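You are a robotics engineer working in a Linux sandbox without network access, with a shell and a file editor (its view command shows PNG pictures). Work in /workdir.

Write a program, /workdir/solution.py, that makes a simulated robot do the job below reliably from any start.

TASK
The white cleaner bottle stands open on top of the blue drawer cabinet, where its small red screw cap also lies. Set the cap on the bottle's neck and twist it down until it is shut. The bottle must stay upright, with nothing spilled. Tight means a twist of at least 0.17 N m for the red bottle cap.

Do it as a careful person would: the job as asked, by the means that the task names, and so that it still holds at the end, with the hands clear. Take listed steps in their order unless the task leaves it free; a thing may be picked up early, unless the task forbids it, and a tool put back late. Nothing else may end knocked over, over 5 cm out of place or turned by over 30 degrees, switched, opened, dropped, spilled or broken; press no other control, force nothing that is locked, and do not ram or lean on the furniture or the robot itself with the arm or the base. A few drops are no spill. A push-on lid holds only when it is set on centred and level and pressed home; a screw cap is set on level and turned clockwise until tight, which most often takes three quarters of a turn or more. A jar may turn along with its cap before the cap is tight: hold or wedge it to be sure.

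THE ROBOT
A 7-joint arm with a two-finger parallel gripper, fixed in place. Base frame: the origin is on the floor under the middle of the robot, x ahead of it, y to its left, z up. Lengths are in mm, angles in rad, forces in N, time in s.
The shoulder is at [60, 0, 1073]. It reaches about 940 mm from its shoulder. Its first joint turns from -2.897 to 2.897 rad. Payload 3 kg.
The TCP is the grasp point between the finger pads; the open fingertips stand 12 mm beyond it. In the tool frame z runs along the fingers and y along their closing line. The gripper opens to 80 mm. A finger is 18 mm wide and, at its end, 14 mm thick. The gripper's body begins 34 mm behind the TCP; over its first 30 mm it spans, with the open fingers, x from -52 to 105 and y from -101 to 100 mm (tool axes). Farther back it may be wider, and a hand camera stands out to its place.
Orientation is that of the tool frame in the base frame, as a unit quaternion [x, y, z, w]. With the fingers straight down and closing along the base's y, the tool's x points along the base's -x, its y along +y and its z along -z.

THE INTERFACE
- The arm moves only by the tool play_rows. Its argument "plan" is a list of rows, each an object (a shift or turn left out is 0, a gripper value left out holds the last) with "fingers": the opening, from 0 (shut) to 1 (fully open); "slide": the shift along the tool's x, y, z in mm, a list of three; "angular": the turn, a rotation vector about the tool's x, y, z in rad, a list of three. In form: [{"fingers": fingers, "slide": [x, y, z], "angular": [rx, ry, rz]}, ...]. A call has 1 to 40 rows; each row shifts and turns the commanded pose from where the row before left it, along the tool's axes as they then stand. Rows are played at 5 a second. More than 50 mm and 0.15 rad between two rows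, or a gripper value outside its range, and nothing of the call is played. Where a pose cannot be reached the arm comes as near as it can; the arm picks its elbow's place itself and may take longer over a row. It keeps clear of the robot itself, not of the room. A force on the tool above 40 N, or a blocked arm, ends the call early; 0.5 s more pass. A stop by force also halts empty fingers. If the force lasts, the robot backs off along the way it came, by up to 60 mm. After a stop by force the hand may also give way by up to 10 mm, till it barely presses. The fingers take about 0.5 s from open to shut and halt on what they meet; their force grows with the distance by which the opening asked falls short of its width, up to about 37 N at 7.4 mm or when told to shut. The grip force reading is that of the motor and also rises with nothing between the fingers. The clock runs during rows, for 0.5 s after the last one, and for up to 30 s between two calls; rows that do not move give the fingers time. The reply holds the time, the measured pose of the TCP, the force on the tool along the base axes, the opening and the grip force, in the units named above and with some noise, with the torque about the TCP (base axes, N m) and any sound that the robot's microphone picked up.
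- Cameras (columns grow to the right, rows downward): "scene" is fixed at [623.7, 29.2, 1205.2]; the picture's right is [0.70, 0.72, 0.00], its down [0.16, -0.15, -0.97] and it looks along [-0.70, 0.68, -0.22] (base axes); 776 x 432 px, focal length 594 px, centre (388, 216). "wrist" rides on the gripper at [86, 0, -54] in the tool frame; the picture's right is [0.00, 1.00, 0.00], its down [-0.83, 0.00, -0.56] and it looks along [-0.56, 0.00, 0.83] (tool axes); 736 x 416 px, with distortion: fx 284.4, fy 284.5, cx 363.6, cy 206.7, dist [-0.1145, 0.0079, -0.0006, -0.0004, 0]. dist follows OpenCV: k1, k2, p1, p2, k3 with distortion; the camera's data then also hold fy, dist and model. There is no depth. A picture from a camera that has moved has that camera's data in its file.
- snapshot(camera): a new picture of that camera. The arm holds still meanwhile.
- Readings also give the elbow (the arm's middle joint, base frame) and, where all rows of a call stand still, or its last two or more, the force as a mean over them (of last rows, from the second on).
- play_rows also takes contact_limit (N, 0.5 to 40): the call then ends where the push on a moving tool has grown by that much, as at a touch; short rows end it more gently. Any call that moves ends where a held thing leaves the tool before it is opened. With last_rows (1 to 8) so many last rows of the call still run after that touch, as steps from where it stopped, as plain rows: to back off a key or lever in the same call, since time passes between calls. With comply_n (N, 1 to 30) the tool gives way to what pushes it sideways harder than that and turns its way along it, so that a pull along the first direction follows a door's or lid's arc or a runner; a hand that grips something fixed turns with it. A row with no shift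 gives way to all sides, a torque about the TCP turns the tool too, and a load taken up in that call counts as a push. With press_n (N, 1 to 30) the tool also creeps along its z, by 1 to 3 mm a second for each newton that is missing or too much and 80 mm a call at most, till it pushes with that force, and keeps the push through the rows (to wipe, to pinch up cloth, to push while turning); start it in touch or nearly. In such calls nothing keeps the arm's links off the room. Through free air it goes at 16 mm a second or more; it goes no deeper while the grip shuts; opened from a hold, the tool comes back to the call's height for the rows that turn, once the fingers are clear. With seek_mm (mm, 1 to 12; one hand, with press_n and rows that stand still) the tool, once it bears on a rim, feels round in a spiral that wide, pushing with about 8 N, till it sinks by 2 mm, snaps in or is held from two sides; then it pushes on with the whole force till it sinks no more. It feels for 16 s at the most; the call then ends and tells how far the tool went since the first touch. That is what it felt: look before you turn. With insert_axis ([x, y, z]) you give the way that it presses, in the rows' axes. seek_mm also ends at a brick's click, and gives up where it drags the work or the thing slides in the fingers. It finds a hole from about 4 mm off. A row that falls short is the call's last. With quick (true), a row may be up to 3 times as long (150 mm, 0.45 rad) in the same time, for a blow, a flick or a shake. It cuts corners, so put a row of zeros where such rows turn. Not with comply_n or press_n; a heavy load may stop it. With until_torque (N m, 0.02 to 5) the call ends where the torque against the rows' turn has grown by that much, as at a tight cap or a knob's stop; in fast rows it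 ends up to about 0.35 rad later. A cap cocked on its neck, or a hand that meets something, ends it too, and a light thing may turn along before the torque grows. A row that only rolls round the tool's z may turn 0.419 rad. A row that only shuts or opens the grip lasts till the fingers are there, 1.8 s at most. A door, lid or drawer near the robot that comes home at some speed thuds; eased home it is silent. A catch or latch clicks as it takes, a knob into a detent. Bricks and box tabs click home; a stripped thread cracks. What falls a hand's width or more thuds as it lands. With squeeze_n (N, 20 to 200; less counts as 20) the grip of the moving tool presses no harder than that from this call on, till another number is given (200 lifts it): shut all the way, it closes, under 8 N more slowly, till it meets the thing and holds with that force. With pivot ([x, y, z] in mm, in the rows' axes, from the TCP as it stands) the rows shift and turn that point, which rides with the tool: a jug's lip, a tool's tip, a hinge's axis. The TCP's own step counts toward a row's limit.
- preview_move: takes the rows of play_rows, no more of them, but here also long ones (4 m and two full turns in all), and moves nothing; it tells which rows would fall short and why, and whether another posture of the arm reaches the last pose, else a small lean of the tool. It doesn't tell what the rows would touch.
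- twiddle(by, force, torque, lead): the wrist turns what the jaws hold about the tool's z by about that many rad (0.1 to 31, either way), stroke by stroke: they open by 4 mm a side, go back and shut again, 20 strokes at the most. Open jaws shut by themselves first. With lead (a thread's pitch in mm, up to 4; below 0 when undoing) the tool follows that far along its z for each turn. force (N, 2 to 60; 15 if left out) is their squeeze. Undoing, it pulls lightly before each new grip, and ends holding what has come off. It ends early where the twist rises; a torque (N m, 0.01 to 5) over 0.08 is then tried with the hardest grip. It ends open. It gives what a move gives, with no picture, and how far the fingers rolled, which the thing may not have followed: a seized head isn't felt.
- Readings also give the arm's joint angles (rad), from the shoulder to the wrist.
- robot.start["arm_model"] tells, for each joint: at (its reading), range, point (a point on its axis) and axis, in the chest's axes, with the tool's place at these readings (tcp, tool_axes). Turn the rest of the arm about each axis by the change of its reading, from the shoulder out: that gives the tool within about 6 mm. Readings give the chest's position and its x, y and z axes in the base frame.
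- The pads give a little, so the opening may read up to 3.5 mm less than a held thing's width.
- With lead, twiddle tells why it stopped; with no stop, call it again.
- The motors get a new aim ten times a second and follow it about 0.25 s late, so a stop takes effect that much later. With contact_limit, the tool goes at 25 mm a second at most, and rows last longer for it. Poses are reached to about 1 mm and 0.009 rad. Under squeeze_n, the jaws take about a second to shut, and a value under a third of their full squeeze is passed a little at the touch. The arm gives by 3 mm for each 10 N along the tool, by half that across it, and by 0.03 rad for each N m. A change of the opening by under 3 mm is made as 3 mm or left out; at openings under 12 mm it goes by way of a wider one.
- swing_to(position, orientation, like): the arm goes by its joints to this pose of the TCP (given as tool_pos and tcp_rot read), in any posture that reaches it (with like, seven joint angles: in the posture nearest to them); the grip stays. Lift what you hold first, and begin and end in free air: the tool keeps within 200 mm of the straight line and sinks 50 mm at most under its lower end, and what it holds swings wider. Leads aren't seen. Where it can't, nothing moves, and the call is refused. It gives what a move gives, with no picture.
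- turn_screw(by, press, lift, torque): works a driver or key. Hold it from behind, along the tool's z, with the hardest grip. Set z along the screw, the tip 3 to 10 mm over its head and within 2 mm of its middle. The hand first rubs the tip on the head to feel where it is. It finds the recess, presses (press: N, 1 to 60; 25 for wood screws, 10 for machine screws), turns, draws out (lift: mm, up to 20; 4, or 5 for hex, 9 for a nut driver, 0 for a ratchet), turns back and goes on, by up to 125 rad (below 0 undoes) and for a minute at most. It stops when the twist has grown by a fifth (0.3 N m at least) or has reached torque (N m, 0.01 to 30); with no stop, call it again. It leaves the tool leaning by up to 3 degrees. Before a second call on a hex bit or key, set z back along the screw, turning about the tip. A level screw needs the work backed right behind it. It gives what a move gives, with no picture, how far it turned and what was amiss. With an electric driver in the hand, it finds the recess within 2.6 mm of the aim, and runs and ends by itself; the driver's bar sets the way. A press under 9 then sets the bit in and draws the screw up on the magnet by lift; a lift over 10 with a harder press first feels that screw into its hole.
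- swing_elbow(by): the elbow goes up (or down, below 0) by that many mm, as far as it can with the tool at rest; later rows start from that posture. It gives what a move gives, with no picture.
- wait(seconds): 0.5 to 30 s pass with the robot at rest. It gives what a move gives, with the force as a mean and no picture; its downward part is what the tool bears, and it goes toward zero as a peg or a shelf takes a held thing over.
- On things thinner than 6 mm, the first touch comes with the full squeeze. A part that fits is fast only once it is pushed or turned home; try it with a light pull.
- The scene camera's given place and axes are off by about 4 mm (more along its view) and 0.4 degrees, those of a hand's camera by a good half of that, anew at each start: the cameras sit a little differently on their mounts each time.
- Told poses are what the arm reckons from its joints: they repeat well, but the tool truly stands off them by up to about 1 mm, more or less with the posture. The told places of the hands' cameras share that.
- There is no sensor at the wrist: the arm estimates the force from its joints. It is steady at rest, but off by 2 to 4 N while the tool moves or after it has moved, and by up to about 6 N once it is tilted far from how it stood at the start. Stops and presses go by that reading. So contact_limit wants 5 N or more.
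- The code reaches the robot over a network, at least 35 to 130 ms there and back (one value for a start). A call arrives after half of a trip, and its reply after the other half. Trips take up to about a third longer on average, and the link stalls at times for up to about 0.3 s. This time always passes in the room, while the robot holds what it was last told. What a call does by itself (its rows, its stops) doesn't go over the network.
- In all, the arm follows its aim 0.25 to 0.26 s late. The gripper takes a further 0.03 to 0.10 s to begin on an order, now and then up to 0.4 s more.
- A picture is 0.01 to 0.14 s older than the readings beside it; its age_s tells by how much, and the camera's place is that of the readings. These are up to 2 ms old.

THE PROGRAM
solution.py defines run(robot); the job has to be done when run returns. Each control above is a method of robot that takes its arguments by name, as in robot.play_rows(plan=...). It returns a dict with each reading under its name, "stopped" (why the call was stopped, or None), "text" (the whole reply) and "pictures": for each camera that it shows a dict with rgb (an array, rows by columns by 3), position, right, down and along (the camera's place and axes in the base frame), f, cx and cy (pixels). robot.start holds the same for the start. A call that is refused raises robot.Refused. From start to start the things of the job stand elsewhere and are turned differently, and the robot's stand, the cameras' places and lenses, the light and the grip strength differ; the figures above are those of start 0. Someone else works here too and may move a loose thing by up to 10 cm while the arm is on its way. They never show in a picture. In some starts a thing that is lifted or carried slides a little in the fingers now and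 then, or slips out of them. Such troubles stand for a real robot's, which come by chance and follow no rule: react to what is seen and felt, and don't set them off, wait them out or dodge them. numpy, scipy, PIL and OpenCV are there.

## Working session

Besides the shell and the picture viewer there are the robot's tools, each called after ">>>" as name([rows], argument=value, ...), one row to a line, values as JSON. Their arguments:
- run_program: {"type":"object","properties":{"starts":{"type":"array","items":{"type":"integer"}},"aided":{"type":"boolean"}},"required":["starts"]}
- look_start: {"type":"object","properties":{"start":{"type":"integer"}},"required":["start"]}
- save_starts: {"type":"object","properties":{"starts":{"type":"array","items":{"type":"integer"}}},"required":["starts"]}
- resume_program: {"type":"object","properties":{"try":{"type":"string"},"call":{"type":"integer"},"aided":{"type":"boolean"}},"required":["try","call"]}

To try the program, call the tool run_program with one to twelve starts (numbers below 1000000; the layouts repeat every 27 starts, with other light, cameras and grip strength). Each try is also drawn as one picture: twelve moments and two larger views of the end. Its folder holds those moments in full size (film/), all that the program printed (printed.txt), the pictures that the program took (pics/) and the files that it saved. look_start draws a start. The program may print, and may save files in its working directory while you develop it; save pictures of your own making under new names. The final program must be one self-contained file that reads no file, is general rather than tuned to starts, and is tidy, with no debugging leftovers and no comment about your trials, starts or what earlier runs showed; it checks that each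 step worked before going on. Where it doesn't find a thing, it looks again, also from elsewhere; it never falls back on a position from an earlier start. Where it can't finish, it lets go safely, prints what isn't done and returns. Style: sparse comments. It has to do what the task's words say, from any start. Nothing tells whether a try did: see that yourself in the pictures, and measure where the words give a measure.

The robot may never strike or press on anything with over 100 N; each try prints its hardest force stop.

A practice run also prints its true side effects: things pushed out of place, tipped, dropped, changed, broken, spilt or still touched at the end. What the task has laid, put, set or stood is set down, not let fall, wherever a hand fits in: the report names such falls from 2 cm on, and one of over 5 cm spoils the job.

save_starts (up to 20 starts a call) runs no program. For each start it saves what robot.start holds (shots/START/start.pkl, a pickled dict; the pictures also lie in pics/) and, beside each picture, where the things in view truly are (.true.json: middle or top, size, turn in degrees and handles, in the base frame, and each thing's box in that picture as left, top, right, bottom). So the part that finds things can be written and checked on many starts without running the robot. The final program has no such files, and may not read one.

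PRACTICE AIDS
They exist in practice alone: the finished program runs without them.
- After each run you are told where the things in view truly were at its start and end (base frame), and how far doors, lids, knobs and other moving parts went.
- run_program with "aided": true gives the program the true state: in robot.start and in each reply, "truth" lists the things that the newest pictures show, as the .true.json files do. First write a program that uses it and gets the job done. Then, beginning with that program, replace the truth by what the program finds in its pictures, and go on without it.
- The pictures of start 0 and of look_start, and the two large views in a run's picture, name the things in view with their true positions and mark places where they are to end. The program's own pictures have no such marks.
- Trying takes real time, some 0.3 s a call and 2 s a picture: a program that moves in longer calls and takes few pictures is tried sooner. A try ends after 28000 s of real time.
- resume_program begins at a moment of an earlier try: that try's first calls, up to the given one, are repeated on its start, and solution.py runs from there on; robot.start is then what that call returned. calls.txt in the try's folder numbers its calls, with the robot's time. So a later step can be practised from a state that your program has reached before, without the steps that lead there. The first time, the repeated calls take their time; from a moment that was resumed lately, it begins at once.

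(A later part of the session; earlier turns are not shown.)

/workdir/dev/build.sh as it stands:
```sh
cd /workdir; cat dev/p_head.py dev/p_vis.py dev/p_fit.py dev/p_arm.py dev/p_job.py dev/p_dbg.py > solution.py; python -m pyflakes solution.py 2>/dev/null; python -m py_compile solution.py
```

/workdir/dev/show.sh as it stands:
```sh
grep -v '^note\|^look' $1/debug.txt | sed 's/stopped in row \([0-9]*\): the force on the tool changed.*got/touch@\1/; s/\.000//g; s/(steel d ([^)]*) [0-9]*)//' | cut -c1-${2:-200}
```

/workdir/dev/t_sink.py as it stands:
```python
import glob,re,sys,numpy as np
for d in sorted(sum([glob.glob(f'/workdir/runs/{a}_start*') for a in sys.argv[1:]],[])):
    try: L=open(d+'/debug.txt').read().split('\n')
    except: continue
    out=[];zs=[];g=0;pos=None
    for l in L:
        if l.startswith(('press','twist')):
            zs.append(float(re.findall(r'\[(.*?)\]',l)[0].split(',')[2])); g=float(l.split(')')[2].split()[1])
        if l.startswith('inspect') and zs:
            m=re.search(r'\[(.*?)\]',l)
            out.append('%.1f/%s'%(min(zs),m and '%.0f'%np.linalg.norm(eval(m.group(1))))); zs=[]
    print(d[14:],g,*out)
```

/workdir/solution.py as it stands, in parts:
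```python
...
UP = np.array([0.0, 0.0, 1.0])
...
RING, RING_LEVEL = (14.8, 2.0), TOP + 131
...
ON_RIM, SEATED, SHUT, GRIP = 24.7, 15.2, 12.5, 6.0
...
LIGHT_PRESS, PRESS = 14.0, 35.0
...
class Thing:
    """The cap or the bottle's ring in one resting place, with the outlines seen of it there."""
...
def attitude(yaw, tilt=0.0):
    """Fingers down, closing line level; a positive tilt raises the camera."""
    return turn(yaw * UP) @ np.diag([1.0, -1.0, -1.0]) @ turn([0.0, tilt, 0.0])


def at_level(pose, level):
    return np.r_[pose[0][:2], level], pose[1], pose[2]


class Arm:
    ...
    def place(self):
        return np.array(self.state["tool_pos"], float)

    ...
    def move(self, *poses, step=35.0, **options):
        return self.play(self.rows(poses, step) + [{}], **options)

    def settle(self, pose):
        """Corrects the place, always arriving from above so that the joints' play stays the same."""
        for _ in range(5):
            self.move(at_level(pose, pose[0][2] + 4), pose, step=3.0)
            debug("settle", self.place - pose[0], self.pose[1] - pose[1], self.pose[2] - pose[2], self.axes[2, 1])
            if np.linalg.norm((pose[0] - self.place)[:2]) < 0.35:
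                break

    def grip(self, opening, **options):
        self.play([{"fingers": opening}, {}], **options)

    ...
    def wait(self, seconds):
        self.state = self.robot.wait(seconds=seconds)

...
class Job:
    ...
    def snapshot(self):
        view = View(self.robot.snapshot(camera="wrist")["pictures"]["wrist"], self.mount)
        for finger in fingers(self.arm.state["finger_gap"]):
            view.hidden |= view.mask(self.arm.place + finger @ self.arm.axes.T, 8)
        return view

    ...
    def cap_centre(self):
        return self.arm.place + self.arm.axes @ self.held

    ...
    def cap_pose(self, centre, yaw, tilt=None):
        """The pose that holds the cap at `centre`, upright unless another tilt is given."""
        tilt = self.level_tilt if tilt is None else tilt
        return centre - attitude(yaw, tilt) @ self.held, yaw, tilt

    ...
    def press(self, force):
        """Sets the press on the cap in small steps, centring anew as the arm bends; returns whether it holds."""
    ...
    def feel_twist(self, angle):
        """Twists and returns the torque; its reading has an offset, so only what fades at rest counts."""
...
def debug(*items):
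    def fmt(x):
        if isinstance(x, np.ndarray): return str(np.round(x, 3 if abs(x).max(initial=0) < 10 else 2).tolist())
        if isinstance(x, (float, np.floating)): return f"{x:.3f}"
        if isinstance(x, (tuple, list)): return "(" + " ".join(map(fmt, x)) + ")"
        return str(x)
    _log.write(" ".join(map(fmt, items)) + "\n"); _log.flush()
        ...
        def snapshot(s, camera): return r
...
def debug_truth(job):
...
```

>>> run_program(starts=[333,334,335,336,337,338,339,340], aided=true)

```text
start 333: the program ran to its end; ended at 2380 s after 1565 calls; force stops 0; side effects: none; picture: runs/038_start333/film.png
truly, at the start (base frame, mm): cleaner bottle middle [287.0, 745.0, 874.0], turned -122.0 degrees; sponge middle [-140.0, 580.0, 736.0]
truly, at the end (base frame, mm): cleaner bottle middle [282.0, 742.0, 874.0], turned -105.0 degrees; red bottle cap middle [282.0, 742.0, 944.0], turned -122.0 degrees; steel dish middle [220.0, 843.0, 825.0], turned 0.0 degrees; blue wiping cloth middle [242.0, 482.0, 801.0], its own corners [[116.0, 360.0, 801.0], [355.0, 355.0, 802.0], [362.0, 597.0, 801.0], [123.0, 601.0, 801.0]], 100% lying open
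truly, parts that move: top cabinet drawer slides from 0 (shut) to 420 (open) mm: 0 at the start, 0 to 0 on the way, 0 at the end
Not done: the cap is on the bottle but did not come tight

start 334: the program ran to its end; ended at 339 s after 191 calls; force stops 0; side effects: none; picture: runs/038_start334/film.png
truly, at the start (base frame, mm): cleaner bottle middle [174.0, 719.0, 874.0], turned 135.0 degrees; blue wiping cloth middle [292.0, 482.0, 801.0], its own corners [[166.0, 360.0, 801.0], [405.0, 355.0, 802.0], [412.0, 597.0, 801.0], [173.0, 601.0, 801.0]], 100% lying open; red bottle cap middle [305.0, 670.0, 808.0], turned 0.0 degrees; top cabinet drawer middle [290.0, 474.0, 670.0], slid to 0.0 (shut 0.0, open 420.0)
truly, at the end (base frame, mm): cleaner bottle middle [171.0, 721.0, 874.0], turned 111.0 degrees; red bottle cap middle [171.0, 721.0, 944.0], turned 64.0 degrees; steel dish middle [425.0, 770.0, 825.0], turned 0.0 degrees; blue wiping cloth middle [292.0, 482.0, 801.0], its own corners [[166.0, 360.0, 801.0], [405.0, 355.0, 802.0], [412.0, 597.0, 801.0], [173.0, 601.0, 801.0]], 100% lying open; tub lid middle [-90.0, 750.0, 776.0], turned 0.0 degrees
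truly, parts that move: top cabinet drawer slides from 0 (shut) to 420 (open) mm: 0 at the start, 0 to 0 on the way, 0 at the end
The cap is on the bottle and tight, at about 0.30 N m.

start 335: the program ran to its end; ended at 353 s after 220 calls; force stops 0; side effects: none; picture: runs/038_start335/film.png
truly, at the start (base frame, mm): cleaner bottle middle [107.0, 738.0, 874.0], turned 1.0 degrees; blue wiping cloth middle [342.0, 482.0, 801.0], its own corners [[216.0, 360.0, 801.0], [455.0, 355.0, 802.0], [462.0, 597.0, 801.0], [223.0, 601.0, 801.0]], 100% lying open
truly, at the end (base frame, mm): cleaner bottle middle [117.0, 734.0, 874.0], turned -40.0 degrees; red bottle cap middle [117.0, 734.0, 944.0], turned 48.0 degrees; tub lid middle [-40.0, 750.0, 776.0], turned 0.0 degrees; steel dish middle [320.0, 866.0, 825.0], turned 0.0 degrees; parts tub middle [-40.0, 750.0, 749.0], turned 0.0 degrees; label printer plug middle [-40.0, 925.0, 753.0], turned 0.0 degrees; sponge middle [-40.0, 580.0, 736.0]
truly, parts that move: print button slides from 0 (shut) to 3 (open) mm: -0 at the start, -0 to -0 on the way, -0 at the end; label printer lid turns from 0 (shut) to 100 (open) degrees: -0 at the start, -0 to -0 on the way, -0 at the end; label printer switch turns from 0 (shut) to 60 (open) degrees: 0 at the start, 0 to 0 on the way, 0 at the end
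The cap is on the bottle and tight, at about 0.21 N m.

start 336: the program ran to its end; ended at 309 s after 168 calls; force stops 0; side effects: none; picture: runs/038_start336/film.png
truly, at the start (base frame, mm): cleaner bottle middle [425.0, 402.0, 874.0], turned -147.0 degrees; steel dish middle [396.0, 509.0, 825.0], turned -135.0 degrees; red bottle cap middle [410.0, 665.0, 808.0], turned -135.0 degrees
truly, at the end (base frame, mm): cleaner bottle middle [417.0, 410.0, 874.0], turned 176.0 degrees; red bottle cap middle [417.0, 410.0, 944.0], turned -157.0 degrees; steel dish middle [396.0, 509.0, 825.0], turned -135.0 degrees
The cap is on the bottle and tight, at about 0.22 N m.

start 337: the program ran to its end; ended at 354 s after 195 calls; force stops 0; side effects: none; picture: runs/038_start337/film.png
truly, at the start (base frame, mm): cleaner bottle middle [205.0, 734.0, 874.0], turned 85.0 degrees
truly, at the end (base frame, mm): cleaner bottle middle [209.0, 735.0, 874.0], turned 44.0 degrees; red bottle cap middle [209.0, 735.0, 944.0], turned -102.0 degrees; steel dish middle [426.0, 770.0, 825.0], turned 0.0 degrees; blue wiping cloth middle [292.0, 482.0, 801.0], its own corners [[166.0, 359.0, 801.0], [405.0, 355.0, 802.0], [412.0, 597.0, 801.0], [173.0, 601.0, 801.0]], 100% lying open
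truly, parts that move: top cabinet drawer slides from 0 (shut) to 420 (open) mm: 0 at the start, 0 to 0 on the way, 0 at the end
The cap is on the bottle and tight, at about 0.24 N m.

start 338: the program ran to its end; ended at 292 s after 174 calls; force stops 1, the hardest at 40 N; side effects: none; picture: runs/038_start338/film.png
truly, at the start (base frame, mm): cleaner bottle middle [241.0, 650.0, 874.0], turned 179.0 degrees; blue wiping cloth middle [242.0, 482.0, 801.0], its own corners [[116.0, 360.0, 801.0], [355.0, 355.0, 802.0], [362.0, 597.0, 801.0], [123.0, 601.0, 801.0]], 100% lying open; red bottle cap middle [153.0, 670.0, 808.0], turned 0.0 degrees; top cabinet drawer middle [240.0, 474.0, 670.0], slid to 0.0 (shut 0.0, open 420.0)
truly, at the end (base frame, mm): cleaner bottle middle [244.0, 648.0, 874.0], turned 157.0 degrees; red bottle cap middle [244.0, 648.0, 944.0], turned -141.0 degrees; steel dish middle [273.0, 770.0, 825.0], turned 0.0 degrees; blue wiping cloth middle [242.0, 482.0, 801.0], its own corners [[116.0, 360.0, 801.0], [355.0, 355.0, 802.0], [362.0, 597.0, 801.0], [123.0, 601.0, 801.0]], 100% lying open
truly, parts that move: top cabinet drawer slides from 0 (shut) to 420 (open) mm: 0 at the start, 0 to 0 on the way, 0 at the end
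The cap is on the bottle and tight, at about 0.23 N m.

start 339: the program ran to its end; ended at 301 s after 180 calls; force stops 0; side effects: none; picture: runs/038_start339/film.png
truly, at the start (base frame, mm): cleaner bottle middle [90.0, 643.0, 874.0], turned -4.0 degrees; blue wiping cloth middle [242.0, 482.0, 801.0], its own corners [[116.0, 360.0, 801.0], [355.0, 355.0, 802.0], [362.0, 597.0, 801.0], [123.0, 601.0, 801.0]], 100% lying open
truly, at the end (base frame, mm): cleaner bottle middle [93.0, 645.0, 874.0], turned -28.0 degrees; red bottle cap middle [93.0, 645.0, 944.0], turned 50.0 degrees; blue wiping cloth middle [242.0, 482.0, 801.0], its own corners [[116.0, 360.0, 801.0], [355.0, 355.0, 802.0], [362.0, 597.0, 801.0], [123.0, 601.0, 801.0]], 100% lying open; steel dish middle [344.0, 770.0, 825.0], turned 0.0 degrees; tub lid middle [-140.0, 750.0, 776.0], turned 0.0 degrees
truly, parts that move: top cabinet drawer slides from 0 (shut) to 420 (open) mm: 0 at the start, 0 to 0 on the way, 0 at the end
The cap is on the bottle and tight, at about 0.25 N m.

start 340: the program ran to its end; ended at 332 s after 201 calls; force stops 0; side effects: none; picture: runs/038_start340/film.png
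truly, at the start (base frame, mm): cleaner bottle middle [147.0, 683.0, 874.0], turned 103.0 degrees; sponge middle [-90.0, 580.0, 736.0]; job card middle [-270.0, 590.0, 720.0], turned -3.0 degrees; flux remover spray button middle [-435.0, 670.0, 862.0], slid to -0.0 (shut 0.0, open 3.0); tub lid middle [-90.0, 750.0, 776.0], turned 0.0 degrees
truly, at the end (base frame, mm): cleaner bottle middle [147.0, 681.0, 874.0], turned 82.0 degrees; red bottle cap middle [147.0, 681.0, 944.0], turned 48.0 degrees; steel dish middle [384.0, 770.0, 825.0], turned 0.0 degrees; blue wiping cloth middle [292.0, 482.0, 801.0], its own corners [[166.0, 360.0, 801.0], [405.0, 355.0, 802.0], [412.0, 597.0, 801.0], [173.0, 601.0, 801.0]], 100% lying open; tub lid middle [-90.0, 750.0, 776.0], turned 0.0 degrees
truly, parts that move: flux remover spray button slides from 0 (shut) to 3 (open) mm: -0 at the start, -0 to -0 on the way, -0 at the end
The cap is on the bottle and tight, at about 0.22 N m.
```

```bash
cd /workdir; python dev/sum.py 038 | cut -c1-1100; python dev/t_sink.py 038; grep SHIFT runs/038*/debug.txt | cut -c6-
```

```text
start333 newB newC G P [C@83s>103,625 t0] newB G t15 |? |? |? | | | | | | | | | | H | | | H | | | | | | | | | | | | H | H | | | | | | | | | | | | | | | | | | | | | | | H | | | | Not done: the cap is on the bottle but did not come tight
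start334 newB newC G P [C@75s>155,624 t0] newB G t15 |? |? |? | | | g.03/.28 (160) g.11/.45 (176) g.23/1.10 (190) g.20/1.12 (191) g.30/1.36 (190) | OK 0.30 N m.
start335 newB newC G newB t15 H [B@105s>114,736 t0] |? |? |? | | H | g.02/1.19 (230) g.10/.51 (247) g.19/.99 (261) g.11/1.89 (260) | g.29/.10 (263) g.21/.20 (263) | OK 0.21 N m.
start336 newB newC G newB t15 H |? | | | g.09/.54 (224) | g.01/.37 (240) g.20/.58 (256) g.11/1.12 (260) g.24/.96 (262) g.22/.60 (262) | OK 0.22 N m.
start337 newB newC G P [C@81s>148,622 t0] newB G t22 t23 t13 |? | |? | | | g-.05/.41 (156) g.06/.38 (172) g.17/.92 (187) g.17/.85 (187) g.21/.65 (187) g.21/.31 (187) g.24/.14 (188) | OK 0.24 N m.
start338 newB newC G newB t23 t13 |? | | | g.12/.60 (231) STOP( stopped in row 3: the force on the tool pass) g.11/.52 (248) g.26/.93 (263) g.21/.41 (264) g.23/.34 (264) | OK 0.23 N m.
start339 newB newC G STOP( stopped in row 5: the held thing left the to) [C@47s>197,681 t2] LOST |? |? newB G t14 |? | | | g.03/.50 (228) g.07/.93 (245) g.22/.58 (259) g.23/.97 (262) g.25/.45 (263) | OK 0.25 N m.
start340 newB newC G newB t23 t24 t24 t24 t24 t24 t24 t24 t24 t14 |? | | | g.02/.54 (231) g.10/.04 (248) g.25/.38 (262) g.27/.31 (263) g.22/.31 (264) | OK 0.22 N m.
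038_start333 20.0 13.8/None 12.4/2 6.3/0 5.9/1 8.6/1 5.6/2 5.7/0 6.0/1 8.8/2 8.9/4 6.9/1 5.7/1 5.9/3 5.8/0 8.4/1 8.4/0 5.8/0 8.5/1 8.9/0 8.7/0 6.5/0 8.5/1 6.0/2 8.8/1 6.8/5 6.2/1 8.0/1 6.5/0 8.0/0 8.8/0 6.2/0 8.2/1 8.4/1 8.9/0 8.7/1 7.1/0 6.0/1 4.0/0 6.3/1 6.1/2 8.8/1 6.0/0 8.8/1 7.5/0 7.4/1 5.9/1 8.9/1 7.9/1 8.5/3 8.6/1 8.6/1 8.5/0
038_start334 45.2 13.7/None 11.8/2 11.6/1
038_start335 38.1 13.7/None 12.8/2 9.6/1 11.9/1
038_start336 34.2 14.1/None 12.9/2 11.5/0 11.4/1
038_start337 25.4 13.6/None 12.4/1 11.2/2
038_start338 41.9 14.2/None 12.1/1 11.3/1
038_start339 43.0 13.7/None 12.5/2 11.6/1
038_start340 37.2 13.9/None 12.5/2 11.3/1
038_start333/debug.txt:SHIFT calib [36.89, 64.82, 0.0]
038_start333/debug.txt:SHIFT cap [-20.64, -84.48, 0.0]
038_start333/debug.txt:SHIFT hover [37.28, 60.62, 0.0]
038_start333/debug.txt:SHIFT regrip [81.12, 53.25, 0.0]
038_start334/debug.txt:SHIFT calib [36.89, 64.82, 0.0]
038_start334/debug.txt:SHIFT cap [-20.64, -84.48, 0.0]
038_start334/debug.txt:SHIFT hover [37.28, 60.62, 0.0]
038_start334/debug.txt:SHIFT regrip [81.12, 53.25, 0.0]
038_start335/debug.txt:SHIFT calib [36.89, 64.82, 0.0]
038_start335/debug.txt:SHIFT cap [-20.64, -84.48, 0.0]
038_start335/debug.txt:SHIFT hover [37.28, 60.62, 0.0]
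038_start335/debug.txt:SHIFT regrip [81.12, 53.25, 0.0]
038_start336/debug.txt:SHIFT calib [36.89, 64.82, 0.0]
038_start336/debug.txt:SHIFT cap [-20.64, -84.48, 0.0]
038_start336/debug.txt:SHIFT hover [37.28, 60.62, 0.0]
038_start336/debug.txt:SHIFT regrip [-1.8, 99.09, 0.0]
038_start337/debug.txt:SHIFT calib [36.89, 64.82, 0.0]
038_start337/debug.txt:SHIFT cap [-20.64, -84.48, 0.0]
038_start337/debug.txt:SHIFT hover [37.28, 60.62, 0.0]
038_start337/debug.txt:SHIFT regrip [81.12, 53.25, 0.0]
038_start338/debug.txt:SHIFT calib [36.89, 64.82, 0.0]
038_start338/debug.txt:SHIFT cap [-20.64, -84.48, 0.0]
038_start338/debug.txt:SHIFT hover [37.28, 60.62, 0.0]
038_start338/debug.txt:SHIFT regrip [81.12, 53.25, 0.0]
038_start339/debug.txt:SHIFT calib [36.89, 64.82, 0.0]
038_start339/debug.txt:SHIFT cap [-20.64, -84.48, 0.0]
038_start339/debug.txt:SHIFT hover [37.28, 60.62, 0.0]
038_start339/debug.txt:SHIFT regrip [81.12, 53.25, 0.0]
038_start340/debug.txt:SHIFT calib [36.89, 64.82, 0.0]
038_start340/debug.txt:SHIFT cap [-20.64, -84.48, 0.0]
038_start340/debug.txt:SHIFT hover [37.28, 60.62, 0.0]
038_start340/debug.txt:SHIFT regrip [81.12, 53.25, 0.0]
```

```bash
cd /workdir && sh dev/show.sh runs/038_start333 170 | grep -v '^settle' | awk '/^touch/{c++} c>=1' | head -130
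```

```text
touch [0.0, 0.0, 0.0] [0.32, 0.14, 15.07] (-0.200 -0.300 -1) touch@11
PIC 116.900 ([286.4, 746.1, 953.1] 5.561 -0.140) -1.431 ((cleaner (287 745 874) 0) (red bot (287 745 947) 0) )
hold (-0.213 0.256 -0 0.207 33) 28.700
TRUE rel -30 bottle -122 (287 745 874) 0 cap 87 (287 745 947) 0
press 14 [0.0, 0.0, 15.2] [-0.002, -0.002] (-0.500 -0.600 2.300) (0.030 -0.060 0.160) 28.700 19.600 None
press 14 [0.19, 0.66, 15.4] [0.0, 0.003] (-0.400 -0.800 5.100) (0.010 -0.110 0.150) 28.700 19.700 None
press 14 [0.1, 0.29, 15.3] [-0.001, -0.0] (-0.100 -1 8.500) (-0.050 -0.010 0.110) 28.700 20.200 None
press 14 [-0.11, -0.2, 14.9] [0.0, -0.003] (0.500 0.500 11) (-0.030 0 0.120) 28.700 19.700 None
press 14 [-0.01, 0.0, 14.9] [0.0, -0.003] (-0.400 -1 14) (-0.080 -0.030 0.130) 28.700 19.700 None
turned 0.500
twist 0.500 [0.67, 0.28, 14.7] [0.001, -0.001] (-0.300 1.700 11.700) (-0.080 -0.080 0.100) 28.700 20 None
press 14 [0.49, 0.11, 14.7] [-0.001, -0.004] (1.100 2.900 13.300) (-0.100 -0.090 0.100) 28.700 20.300 None
turned 1
twist 0.500 [0.8, 0.21, 14.4] [-0.004, -0.004] (2 -0.200 11.700) (0.140 -0.080 0.040) 28.700 20.200 None
press 14 [0.9, 0.19, 14.4] [-0.004, -0.002] (2.400 0.700 13.400) (0.230 -0.120 0.040) 28.700 20.100 None
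press 14 [0.5, 0.29, 14.5] [-0.004, -0.002] (2.700 0.600 12.700) (0.210 -0.220 0) 28.700 20 None
turned 1.500
twist 0.500 [-0.51, -0.66, 14.1] [-0.004, 0.007] (4.800 -1 13.700) (0.270 0.190 0) 28.700 20.600 None
press 14 [0.35, -0.35, 14.3] [0.002, 0.005] (3.400 -1.300 13.500) (0.060 0.060 0) 28.700 20 None
turned 1.900
twist 0.400 [0.13, -0.42, 14.0] [0.003, 0.001] (3.400 -0.900 15.800) (0.090 0.010 0.120) 28.700 19.700 None
press 0.100 [0.03, -0.33, 14.0] [0.005, 0.003] (3.300 -1 12.600) (0.110 -0.020 0.100) 28.700 20.100 None
press 0.100 [-0.45, -0.61, 14.1] [0.001, 0.0] (3.100 -1.700 9.100) (0.160 -0.050 0.110) 28.700 19.700 None
press 0.100 [0.04, -0.24, 14.1] [0.002, 0.004] (2.600 -2.100 6.800) (0.110 0.010 0.130) 28.700 20 None
press 0.100 [-0.52, -0.12, 14.2] [-0.003, 0.001] (1.700 -1.400 3.600) (-0.040 -0.010 0.140) 28.700 19.800 None
press 0.100 [-0.65, -0.21, 14.1] [0.001, -0.0] (2 -0.800 0.300) (0.020 -0.170 0.140) 28.700 20 None
press 0.100 [-0.07, -0.01, 13.8] [0.003, 0.0] (1.300 -0.800 0.700) (-0.010 -0.160 0.130) 28.700 19.400 None
TRUE rel 77 bottle -124 (285 745 874) 0 cap -22 (285 745 945) 0
SHIFT regrip [81.12, 53.25, 0.0]
PIC 158.400 ([368.1, 799.7, 976.8] 4.647 -0.438) -0.656 ((cleaner (286 745 874) 0) (red bot (286 745 945) 0) )
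inspect None None None
inspect 0.515 None None
PIC 162.400 ([327.2, 694.1, 1039.6] 4.351 -0.005) -0.281 ((cleaner (286 745 874) 0) (red bot (286 745 945) 0) )
inspect None None None
inspect 0.294 ([-82.34, -54.02, 0.0] 0.183) (14.020 0.094)
PIC 167.900 ([284.6, 745.8, 976.6] 5.570 -0.143) -1.417 ((cleaner (286 745 874) 0) (red bot (286 745 945) 0) )
inspect 0.498 ([0.295, 0.394, 0.0] 0.156) (13.670 0.313)
press 14 [0.3, 0.1, 13.67] [-0.001, -0.001] (-0.800 -0.100 2.600) (-0.020 -0.180 0.040) 29 20.100 None
press 14 [0.48, 0.18, 13.67] [0.002, 0.002] (-1.400 0.800 4.600) (-0.090 -0.240 0.010) 29 19.800 None
press 14 [0.1, 0.09, 13.57] [-0.0, 0.001] (0.300 1.100 7.800) (-0.100 -0.230 0) 29 19.600 None
press 14 [0.2, 0.2, 13.57] [-0.001, -0.001] (0.100 0.800 10.800) (-0.150 -0.220 0.010) 29 19.900 None
press 14 [0.2, 0.3, 13.57] [-0.001, -0.001] (-0.100 0.400 12.400) (-0.180 -0.220 0.020) 29 20 None
press 14 [0.1, 0.3, 13.57] [-0.001, -0.001] (-0.200 0.300 13.400) (-0.150 -0.230 0.020) 29 20.100 None
turned 2.400
twist 0.500 [0.53, 0.59, 13.57] [-0.001, -0.002] (-1.300 -1.400 12.300) (0.090 -0.250 0.010) 29 20.200 None
press 14 [0.32, 0.2, 13.57] [0.001, -0.004] (-0.900 -0.200 12.100) (0.140 -0.240 0) 29 20.400 None
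press 14 [0.06, 0.07, 13.57] [-0.006, 0.001] (-0.300 1 12.700) (0.190 -0.140 -0.040) 29 20.100 None
turned 2.900
twist 0.500 [-0.06, -0.23, 12.97] [-0.002, -0.002] (0.300 1 14) (0.030 -0.370 0.100) 29 19.900 None
turned 3.400
twist 0.500 [0.16, -0.28, 12.57] [-0.003, 0.002] (2.900 2.300 12.700) (-0.080 -0.070 0.040) 29 20.100 None
turned 3.800
twist 0.400 [0.14, -0.46, 12.37] [-0.002, 0.003] (0.700 0.900 14) (-0.100 -0.220 0.090) 29 20.200 None
press -0.800 [0.02, -0.75, 12.37] [0.001, 0.001] (1 2.100 10.600) (-0.080 -0.220 0.040) 29 19.700 None
press -0.800 [-0.06, -0.56, 12.47] [-0.002, 0.002] (0.800 1.900 7.600) (-0.060 -0.240 0.040) 29 19.600 None
press -0.800 [-0.07, 0.32, 12.37] [-0.001, 0.007] (0.700 1.200 4.300) (-0.140 -0.290 0.020) 29 20.200 None
press -0.800 [-0.19, -0.55, 12.47] [0.003, 0.002] (1.600 0.500 2.500) (0 -0.200 0.070) 29 20.200 None
press -0.800 [-0.18, -0.16, 12.47] [0.002, 0.003] (1.600 -0.200 0.800) (-0.030 -0.210 0.080) 29 20.600 None
press -0.800 [-0.96, -0.15, 12.57] [-0.001, 0.001] (1.200 0.200 -0.800) (-0.180 -0.090 0.080) 29 19.400 None
press -0.800 [-1.06, 0.05, 12.57] [-0.001, 0.001] (1 0.400 -1.400) (-0.170 -0.090 0.070) 29 20.400 None
press -0.800 [0.18, 0.16, 12.77] [0.007, -0.001] (0.700 -0.300 -1.600) (-0.120 0.040 0.050) 29 20.200 None
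TRUE rel 186 bottle -124 (285 746 874) 0 cap -131 (285 746 944) 0
PIC 215.200 ([285.1, 745.6, 976.5] 5.570 -0.139) -1.428 ((cleaner (285 746 874) 0) (red bot (285 746 944) 0) )
inspect 0.456 ([-1.272, 1.025, 0.0] 0.132) (12.445 0.273)
press 35 [0.0, 0.0, 12.5] [0.002, 0.002] (0 0.900 0.400) (-0.140 -0.050 0.100) 29 20.200 None
press 35 [-0.18, -0.36, 12.5] [-0.001, -0.004] (0.300 0.700 2.800) (-0.260 0.090 0.090) 29 19.900 None
press 35 [-0.08, -0.15, 12.4] [-0.001, -0.006] (0.200 0.500 5.500) (-0.250 0.090 0.080) 29 20 None
press 35 [0.41, 0.71, 12.8] [0.001, -0.0] (-0.800 -1.700 9.200) (-0.250 0.060 0.060) 29 20.100 None
press 35 [0.02, 0.14, 12.4] [-0.001, -0.004] (0.200 0.300 12.200) (-0.200 0.080 0.090) 29 19.900 None
press 35 [0.11, 0.26, 12.4] [0.001, -0.006] (0.100 0.100 15.300) (-0.220 0.080 0.090) 29 19.700 None
press 35 [0.44, 0.7, 11.3] [-0.005, 0.002] (-0.700 -0.600 18.400) (-0.220 0.040 0.120) 29 20.100 None
press 35 [0.35, 0.31, 11.2] [-0.006, 0.0] (0.300 1.500 20.400) (-0.220 0.060 0.130) 29 20 None
press 35 [0.57, 0.54, 11.1] [0.006, -0.004] (-0.800 -0.600 24.400) (-0.110 0 0.070) 29 19.800 None
press 35 [0.619, 0.008, 6.3] [-0.001, 0.001] (-0.600 1 21) (-0.010 -0.140 0.100) 29.400 20.100 None
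press -1.900 [0.319, -0.292, 6.3] [-0.001, 0.001] (1.200 2.300 17.200) (0.070 -0.130 0.110) 29.400 20.200 None
press -1.900 [0.427, -0.01, 6.301] [-0.002, 0.003] (0.600 1 15.900) (0.030 -0.120 0.100) 29.400 20.100 None
press -1.900 [0.235, -0.028, 6.302] [-0.003, 0.006] (1.700 0.700 12.800) (0.060 -0.140 0.090) 29.400 20.200 None
press -1.900 [-0.095, -0.487, 6.4] [0.001, -0.0] (2.500 1.500 8.200) (0.050 -0.240 0.090) 29.400 19.900 None
press -1.900 [-0.105, -0.213, 6.4] [0.002, 0.004] (2.200 1.300 5.300) (0.070 -0.250 0.060) 29.400 20.100 None
press -1.900 [-0.811, -0.794, 6.499] [0.003, 0.001] (1.200 1.900 1.300) (0 -0.190 0.030) 29.400 20.200 None
press -1.900 [-0.503, -0.312, 6.5] [0.002, 0.004] (0.800 0.700 0.600) (-0.080 -0.080 0.030) 29.400 19.300 None
press -1.900 [-0.503, -0.412, 6.4] [0.002, 0.004] (0.600 0.900 -0.300) (-0.090 -0.090 0.020) 29.400 20 None
press -1.900 [-0.701, -0.567, 6.499] [0.002, -0.003] (0.800 0.800 -1.700) (-0.200 0.090 0.090) 29.400 19.500 None
TRUE rel 185 bottle -124 (284 746 874) 0 cap -130 (284 746 944) 0
PIC 253.800 ([284.2, 747.2, 976.2] 5.572 -0.141) -1.424 ((cleaner (284 746 874) 0) (red bot (284 746 944) 0) )
inspect 0.406 ([-0.356, -0.02, 0.0] 0.120) (12.425 0.266)
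press 35 [0.0, -0.09, 12.5] [-0.001, -0.003] (1.200 0.900 1.200) (0.120 0.100 0.070) 29 19.800 None
press 35 [0.1, -0.01, 12.5] [0.0, 0.001] (1.400 1.500 4.300) (0.190 0.040 0.040) 29 19.800 None
press 35 [0.09, 0.0, 12.4] [0.001, -0.001] (0.400 0.300 6.700) (0.140 -0.010 0.030) 29 20 None
press 35 [0.09, 0.0, 12.4] [0.001, -0.001] (0.500 0.300 9.500) (0.120 0 0.040) 29 20.600 None
press 35 [0.19, 0.1, 12.4] [0.001, -0.001] (-0.200 -0.500 14.300) (0.050 0 0.030) 29 20.100 None
press 35 [0.03, 0.3, 12.2] [-0.005, -0.001] (-0.300 -0.200 17.100) (-0.010 0.030 0.030) 29 19.600 None
press 35 [0.25, 0.61, 11.9] [-0.008, -0.002] (-0.700 -1.100 20.100) (-0.040 0.020 0.040) 29 19.800 None
press 35 [0.36, 0.61, 11.5] [0.005, -0.003] (-1 0.200 21.200) (-0.070 -0.060 -0.020) 29 19.800 None
press 35 [0.37, 0.54, 11.5] [0.004, -0.007] (-1.100 0.400 23.800) (-0.070 -0.050 -0.020) 29 19.800 None
press 35 [0.313, 0.296, 9.2] [-0.003, -0.0] (1.200 1 25.700) (-0.010 -0.040 -0.020) 29 20.100 None
press 35 [0.112, 0.296, 6.0] [-0.002, -0.0] (1.700 1.200 23) (0.110 -0.060 0.030) 29 20 None
press -1 [0.191, 0.376, 6.0] [0.001, 0.003] (1.400 1.400 21.900) (0.250 -0.150 0.010) 29 20.100 None
press -1 [0.008, 0.083, 6.0] [-0.002, 0.002] (1.800 2.400 18.500) (0.240 -0.160 -0.010) 29 20.100 None
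press -1 [-0.209, -0.124, 6.1] [0.001, 0.003] (2.100 2.800 15.500) (0.280 -0.180 -0.010) 29 19.900 None
press -1 [-0.583, -0.692, 6.0] [-0.003, -0.002] (1.700 2.800 12.500) (0.150 -0.120 -0.030) 29 20.300 None
press -1 [-0.217, -0.608, 6.0] [0.002, 0.0] (1.300 2.200 9.900) (0.210 -0.290 0) 29 20.100 None
press -1 [-0.233, -0.515, 5.9] [0.005, 0.002] (1.200 1.700 6.300) (0.250 -0.290 -0.040) 29 20.300 None
press -1 [-0.214, -0.237, 5.9] [0.002, 0.005] (0.500 1.600 3.800) (0.150 -0.270 -0.060) 29 20.200 None
press -1 [-0.421, -0.521, 5.9] [0.003, 0.002] (-0.200 1.400 1.500) (0.050 -0.180 -0.060) 29 19.800 None
press -1 [-0.321, -0.421, 5.9] [0.003, 0.002] (-0.500 1.200 -0.800) (0.050 -0.180 -0.060) 29 19.800 None
TRUE rel 185 bottle -124 (284 746 874) 0 cap -130 (284 746 944) 0
PIC 297 ([283.6, 746.5, 976.5] 5.571 -0.142) -1.421 ((cleaner (284 746 874) 0) (red bot (284 746 944) 0) )
inspect 0.449 ([-0.25, -0.489, 0.0] 0.148) (12.470 0.291)
press 35 [-0.45, -0.08, 12.5] [-0.003, 0.002] (1.100 0.600 0.500) (0.020 0.300 0.100) 29 20.100 None
press 35 [0.03, 0.15, 12.4] [0.0, -0.001] (0.400 0 3.500) (-0.030 0.110 0.060) 29 19.200 None
press 35 [0.03, 0.25, 12.3] [0.0, -0.001] (0.100 -0.500 6.700) (-0.070 0.140 0.070) 29 20.500 None
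press 35 [0.13, 0.45, 12.3] [0.0, -0.001] (-0.300 -1.300 9.500) (-0.030 0.120 0.080) 29 19.400 None
press 35 [0.14, 0.37, 12.2] [-0.001, -0.005] (0.100 -0.500 12.200) (0 0.130 0.070) 29 20.300 None
press 35 [0.15, 1.0, 12.0] [-0.003, -0.009] (-1.200 -1.200 17.200) (-0.020 0.020 0.060) 29 20.300 None
press 35 [0.04, 0.82, 11.6] [-0.0, 0.003] (-0.400 1 18.500) (-0.020 0.050 0.040) 29 20.300 None
press 35 [0.24, 0.53, 11.0] [-0.001, 0.001] (-0.300 2.300 20.100) (-0.090 0.040 0.060) 29 20.100 None
press 35 [0.25, 0.46, 11.0] [-0.002, -0.003] (-0.800 2 22.800) (-0.180 0 0.040) 29 19.700 None
press 35 [0.23, 0.18, 11.0] [0.001, -0.006] (0 4 23.800) (-0.100 -0.040 0.030) 29 19.400 None
press 35 [0.122, 0.221, 8.6] [0.002, 0.002] (-1.600 2.300 25.900) (0.160 -0.230 0.020) 29 20 None
press -1.800 [0.132, 0.047, 8.601] [0.0, -0.001] (-1.200 2.800 23.500) (0.080 -0.250 0.020) 29 19.900 None
press -1.800 [0.032, -0.053, 8.701] [0.0, -0.001] (-0.900 3.600 20.300) (0.130 -0.260 0.020) 29 20.200 None
press -1.800 [0.032, -0.153, 8.701] [0.0, -0.001] (-0.600 4.200 17.400) (0.190 -0.280 0.030) 29 20.400 None
press -1.800 [-0.368, -0.553, 8.701] [0.0, -0.001] (-0.600 4.500 14.300) (0.250 -0.300 0.030) 29 19.500 None
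press -1.800 [-0.178, -0.179, 8.7] [0.002, 0.002] (-1.700 3 12) (0.230 -0.330 0.020) 29 20.200 None
press -1.800 [-0.183, -0.292, 8.7] [0.002, 0.004] (-1.600 3.500 9) (0.260 -0.350 0.030) 29.400 19.800 None
press -1.800 [-0.148, -0.219, 8.697] [-0.003, 0.008] (-2.400 1.500 4.800) (0.300 -0.280 -0.010) 29.400 20.100 None
press -1.800 [0.022, -0.979, 8.8] [0.002, 0.003] (-0.600 1.900 2.500) (0.220 -0.360 -0.010) 29 20.300 None
press -1.800 [0.035, -0.684, 8.699] [-0.0, 0.003] (-1.600 0.900 2) (0.110 -0.240 -0.030) 29 20.400 None
press -1.800 [-0.278, 0.021, 9.6] [0.002, 0.003] (-1.300 1 -1.100) (0.110 -0.200 -0.110) 29 20.200 None
```

```bash
cd /workdir && awk '$2>208 && $2<220' runs/038_start333/calls.txt; cat > dev/x_top.py <<'E'

def run(robot):
    job = Job(robot); arm = job.arm
    arm.wait(0.5)
    t = {x["name"]: x for x in robot.snapshot(camera="wrist")["truth"]}
    job.ring = Thing(RING, RING_LEVEL, np.r_[t["red bottle cap"]["centre"][:2], 931.0], UP)
    job.home = job.ring.centre.copy()
    _, yaw, tilt = arm.pose
    tilt = TILT_X
    tip = np.array([-9.0 * np.sign(tilt), 0, 12.0])
    job.level_tilt = tilt
    job.held = tip + 8 * attitude(0.0, tilt)[2] * -1
    arm.grip(GAP_X / 80)
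    centre = job.ring.centre + SHUT * UP
    arm.settle(job.cap_pose(centre + 4 * UP, yaw))
    job.free_load = arm.load
    arm.move(job.cap_pose(centre - 5 * UP, yaw), step=2.0, contact_limit=6)
    debug("touch", job.cap_centre() - job.ring.centre, arm.state["wrist_force"], arm.state["finger_gap"])
    debug_truth(job)
    for i in range(6):
        job.press(PRESS)
        job.feel_twist(0.3 if i < 3 else 0.15)
    job.press(job.free_load + 1)
    arm.move(at_level(arm.pose, arm.place[2] + 20), step=4.0)
    debug_truth(job)
E
sh dev/build.sh; (echo "TILT_X, GAP_X = -0.14, 22"; cat dev/x_top.py) >> solution.py
```

```text
119 210.7 s play_rows
120 215.2 s play_rows
121 215.3 s snapshot
122 217.7 s play_rows
123 219.4 s play_rows
```

>>> resume_program(try="038_start333", call=120, aided=true)

```text
start 333: the program ran to its end; ended at 331 s after 67 calls; force stops 2, the hardest at 40 N; side effects: none; picture: runs/039_start333/film.png
truly, at the start (base frame, mm): cleaner bottle middle [287.0, 745.0, 874.0], turned -122.0 degrees; sponge middle [-140.0, 580.0, 736.0]
truly, at the end (base frame, mm): cleaner bottle middle [284.0, 746.0, 874.0], turned -148.0 degrees; red bottle cap middle [284.0, 746.0, 944.0], turned 160.0 degrees; steel dish middle [220.0, 843.0, 825.0], turned 0.0 degrees; blue wiping cloth middle [242.0, 482.0, 801.0], its own corners [[116.0, 360.0, 801.0], [355.0, 355.0, 802.0], [362.0, 597.0, 801.0], [123.0, 601.0, 801.0]], 100% lying open; top cabinet drawer middle [240.0, 474.0, 670.0], slid to 0.0 (shut 0.0, open 420.0)
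truly, parts that move: top cabinet drawer slides from 0 (shut) to 420 (open) mm: 0 at the start, 0 to 0 on the way, 0 at the end; middle cabinet drawer slides from 0 (shut) to 420 (open) mm: 0 at the start, 0 to 0 on the way, 0 at the end
```

```bash
cd /workdir && sh dev/show.sh runs/039_start333 170
```

```text
settle [0.165, -0.145, -0.138] -0 0.001 0.001
STOP 221.300 [279.6, 750.8, 965.6] touch@5 () (1.604 0.962 -0.635 1.014 0.668 1.286 -1.410)
touch [0.08, 0.03, 13.47] (0.700 2.200 -0.900) 22.400
TRUE rel 0 bottle -124 (285 746 874) 0 cap -131 (285 746 944) 0
press 35 [0.08, 0.13, 13.37] [-0.001, 0.001] (0.600 2 1.600) (-0.240 0.100 0.160) 22 0.100 None
press 35 [0.18, 0.23, 13.27] [-0.001, 0.001] (0.200 1.400 4.600) (-0.280 0.100 0.150) 22 0.100 None
press 35 [0.2, 0.09, 13.22] [0.003, -0.006] (0.700 2.900 6.600) (-0.320 0.120 0.140) 22 0 None
press 35 [0.15, -0.01, 13.08] [-0.004, -0.002] (1.200 2.700 9.900) (-0.300 0.120 0.100) 22 0 None
press 35 [0.18, 0.03, 13.07] [-0.001, 0.001] (1.300 2.400 12.800) (-0.350 0.070 0.080) 22 0.100 None
press 35 [0.2, 0.17, 12.97] [-0.001, -0.001] (0.900 2.300 16) (-0.380 0.070 0.080) 22 0.100 None
press 35 [0.31, 0.31, 12.96] [-0.002, -0.002] (0.700 1.700 18.900) (-0.410 0.080 0.090) 22 0 None
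press 35 [0.44, 0.34, 12.91] [0.006, -0.004] (-0.200 0.800 23) (-0.410 0.050 0.040) 22 0 None
press 35 [0.3, 0.32, 12.68] [-0.007, -0.003] (1.500 1.300 24.100) (-0.300 0.080 0.060) 22 0 None
press 35 [0.37, 0.52, 12.65] [-0.0, -0.003] (1.300 0.300 28.700) (-0.280 0.040 0.100) 22 0.100 None
press 35 [0.41, 0.38, 12.59] [-0.002, 0.004] (1.200 1 30.800) (-0.200 -0.030 0.060) 22 0 None
press 35 [0.36, 0.38, 12.55] [0.0, -0.001] (1.400 0.900 31.600) (-0.180 0.010 0.070) 22 0.200 None
press 35 [0.36, 0.38, 12.55] [0.0, -0.001] (1.300 0.400 34.500) (-0.230 0.010 0.070) 22 0.200 None
STOP 243.300 [282.4, 752.9, 965.5] stopped in row 10: the force on the tool passed its limit at 40 N (the readings are from after the stop); the commanded pose is now the
twist 0.300 [1.25, 0.79, 13.36] [-0.001, -0.002] (-2 0.800 2.600) (-0.250 -0.140 0.030) 22.400 0.200 stopped in row 10: the force on the tool passed its limit at 40 N (th
press 35 [0.74, 0.45, 13.34] [-0.0, -0.004] (-0.700 1.900 4.600) (-0.210 -0.120 0.070) 22.400 0.200 None
press 35 [0.85, 0.59, 13.16] [-0.001, -0.002] (-0.100 1.800 8.200) (-0.190 -0.120 0.110) 22.400 0.200 None
press 35 [0.27, 0.13, 12.85] [-0.002, -0.003] (0.900 2.700 13) (-0.180 -0.050 0.150) 22.400 0.100 None
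press 35 [0.78, 0.59, 12.92] [-0.003, 0.008] (-0.100 1.400 15.600) (-0.190 -0.200 0.110) 22.400 0.100 None
press 35 [0.53, -0.06, 12.74] [-0.0, -0.004] (0.900 2.500 17.100) (-0.110 -0.140 0.090) 22.400 0.100 None
press 35 [0.43, 0.74, 12.84] [-0.0, -0.004] (1.300 1.700 19.600) (-0.190 -0.170 0.110) 22.400 0.400 None
press 35 [0.39, 0.57, 12.65] [0.002, -0.001] (2.500 0.700 24.400) (0.030 -0.150 0.110) 22.400 0.500 None
press 35 [0.42, 0.21, 12.64] [0.0, -0.003] (2.700 1.600 27.100) (0.030 -0.150 0.100) 22.400 0.300 None
press 35 [0.38, 0.26, 12.67] [-0.003, -0.001] (3.100 1.500 30) (-0.030 -0.120 0.110) 22.400 0.200 None
press 35 [-0.1, -0.3, 12.66] [-0.004, -0.002] (3.100 2.500 33.100) (-0.030 -0.120 0.110) 22.400 0.200 None
press 35 [0.19, 0.07, 12.55] [0.002, -0.001] (2.600 1.100 32.400) (0.070 -0.210 0.150) 22.400 0.200 None
press 35 [0.2, 0.51, 12.47] [0.001, 0.002] (3.500 -0.100 34.100) (0.020 -0.200 0.180) 22.400 0.200 None
twist 0.300 [-0.11, 0.1, 12.46] [0.004, 0.001] (3.800 -0.500 32.400) (-0.140 -0.100 0.090) 22.400 0.200 None
gauge 0.100 0.537 (3.400 -0.800 32.300)
TRUE rel 33 bottle -125 (284 746 874) 0 cap -165 (283 746 944) 0
press 35 [-0.54, 0.07, 12.27] [0.0, 0.002] (2.800 -0.900 34.200) (-0.150 -0.010 -0.050) 22.400 0.200 None
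twist 0.300 [-0.95, -0.76, 12.17] [-0.0, 0.001] (-0.900 -1.100 35.800) (-0.240 -0.120 0.120) 22.400 0.100 None
gauge 0.190 1.295 (-0.800 -1.100 36.300)
TRUE rel 45 bottle -130 (283 746 874) 0 cap 178 (283 746 943) 0
press 35 [-1.14, -0.33, 12.16] [0.002, -0.0] (-1.700 -1.200 36.100) (-0.250 -0.110 -0.080) 22.400 0.600 None
press 35 [-0.76, -0.06, 12.17] [0.003, 0.001] (-3.800 -1.800 37.100) (-0.340 -0.130 -0.090) 22.400 0.400 None
press 35 [-0.66, -0.06, 12.17] [0.003, 0.001] (-3.700 -1.100 35.800) (-0.370 -0.070 -0.100) 22.400 0.700 None
press 35 [-0.66, 0.07, 12.26] [-0.001, -0.0] (-4.100 -1.300 34.700) (-0.330 -0.060 -0.110) 22.400 0 None
press 35 [-0.56, 0.07, 12.26] [-0.001, -0.0] (-4.100 -1.200 34.600) (-0.340 -0.050 -0.100) 22.400 0.100 None
twist 0.150 [-1.09, 0.99, 12.06] [-0.0, -0.001] (-2 -1.700 33.600) (0.170 0.090 0.070) 22.400 0.200 None
gauge 0.140 1.222 (-1.400 -2.200 33.400)
TRUE rel 45 bottle -137 (283 747 874) 0 cap 171 (283 747 943) 0
press 35 [-0.35, 0.87, 12.24] [0.0, -0.004] (-2.500 -1.600 34.800) (0.200 0.120 -0.080) 22.400 0.300 None
press 35 [-0.32, 0.71, 12.29] [-0.001, 0.004] (-2.800 -1.200 34.100) (0.210 0.160 -0.110) 22.400 0.300 None
press 35 [-0.42, 0.31, 12.29] [-0.001, 0.004] (-2 1.500 34.100) (0.170 0.180 -0.110) 22.400 0.400 None
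twist 0.150 [1.17, -0.47, 12.27] [-0.001, 0.001] (0 1.500 33.300) (0.070 0.150 0.110) 22.400 0.100 None
gauge 0.150 1.286 (-0.100 0.900 33.400)
TRUE rel 44 bottle -146 (285 746 874) 0 cap 163 (285 746 943) 0
press 35 [1.22, -0.37, 12.27] [-0.001, 0.002] (-0.700 -0.700 33.700) (0.030 0.090 -0.030) 22.400 0.100 None
press 35 [0.95, -0.6, 12.21] [-0.003, -0.006] (2.300 0.100 34.300) (0.080 0.110 -0.030) 22.400 0.300 None
press 35 [0.85, -0.44, 12.17] [0.002, 0.0] (3.700 -0.900 35) (0.010 0.140 0.010) 22.400 0.200 None
press 35 [0.85, -0.44, 12.17] [0.002, 0.0] (3.500 -0.900 35) (-0.010 0.130 0) 22.400 0.100 None
press 35 [0.65, -0.07, 12.3] [-0.002, 0.007] (4.400 -2.400 34.900) (-0.070 0.190 0) 22.400 0.400 None
press 35 [0.4, -0.23, 12.45] [-0.005, 0.0] (4.800 -1.800 35.500) (-0.180 0.150 -0.010) 22.400 0.100 None
STOP 327.500 [288.0, 753.0, 965.0] stopped in row 5: the force on the tool passed its limit at 40 N (the readings are from after the stop); the commanded pose is now the 
twist 0.150 [0.42, 0.34, 12.83] [-0.003, -0.003] (0.100 -0.600 4.600) (-0.070 -0.040 0.090) 22 0.100 stopped in row 5: the force on the tool passed its limit at 40 N (the
press -1 [-0.16, -0.06, 13.6] [0.0, 0.006] (0.200 0.200 -0.900) (-0.040 0.010 0.020) 22 0.100 None
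TRUE rel 45 bottle -148 (284 746 874) 0 cap 160 (284 746 944) 0
```

```bash
cd /workdir && cat > dev/t_gauge.py <<'E'
import glob,re,sys,numpy as np,collections
P=collections.defaultdict(list); ends=[]
for d in sorted(sum([glob.glob(f'/workdir/runs/{a}_start*') for a in sys.argv[1:]],[])):
    try: L=open(d+'/debug.txt').read().split('\n')
    except: continue
    base=None; last=None; g=None; G=[]
    for i,l in enumerate(L):
        if l.startswith('TRUE rel'):
            last=float(l.split()[2])
            if L[i-1].startswith('gauge') and base is not None:
                f=L[i-1].split(); load=float(f[-1][:-1])
                P[int(round(last-base))].append(float(f[1])); G.append((int(last-base),float(f[1]),load))
        if l.startswith('press 14') and base is None: base=last
    if G:
        m=max(x[0] for x in G); T=[x for x in G if x[0]>=m-1]
        ends.append((m,np.mean([x[1] for x in T]),np.mean([x[2] for x in T]),len(T)))
for k in sorted(P): print(k,len(P[k]),'%.3f %.3f'%(np.mean(P[k]),np.std(P[k])))
e=np.array(ends); print(np.corrcoef(e.T).round(2)); print(np.unique(e[:,0],return_counts=True))
E
python dev/t_gauge.py 026 029 030 033 034 037 038
```

```text
200 1 0.010 0.000
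218 2 0.015 0.005
221 3 0.067 0.052
222 1 0.030 0.000
223 2 0.030 0.030
224 2 0.055 0.035
227 1 0.110 0.000
228 2 0.035 0.005
229 2 0.020 0.000
230 9 0.010 0.034
231 9 0.028 0.041
232 10 -0.001 0.092
233 8 0.059 0.086
234 4 0.035 0.011
235 4 0.020 0.007
236 2 0.040 0.010
238 2 -0.060 0.070
240 4 0.007 0.004
241 1 0.030 0.000
242 1 0.100 0.000
244 1 0.040 0.000
245 2 0.045 0.025
246 4 0.072 0.013
247 8 0.058 0.045
248 12 0.101 0.031
249 7 0.094 0.017
250 7 0.126 0.018
251 7 0.121 0.020
252 2 0.120 0.000
254 2 0.145 0.005
255 1 0.140 0.000
256 5 0.156 0.043
257 3 0.193 0.026
258 9 0.178 0.021
259 11 0.191 0.086
260 13 0.172 0.035
261 32 0.201 0.037
262 65 0.222 0.027
263 71 0.221 0.046
264 12 0.232 0.032
269 1 0.270 0.000
[[ 1.    0.46  0.54 -0.29]
 [ 0.46  1.    0.55 -0.56]
 [ 0.54  0.55  1.   -0.5 ]
 [-0.29 -0.56 -0.5   1.  ]]
(array([259., 261., 262., 263., 264., 269.]), array([ 1,  3, 16, 28,  9,  1]))
```

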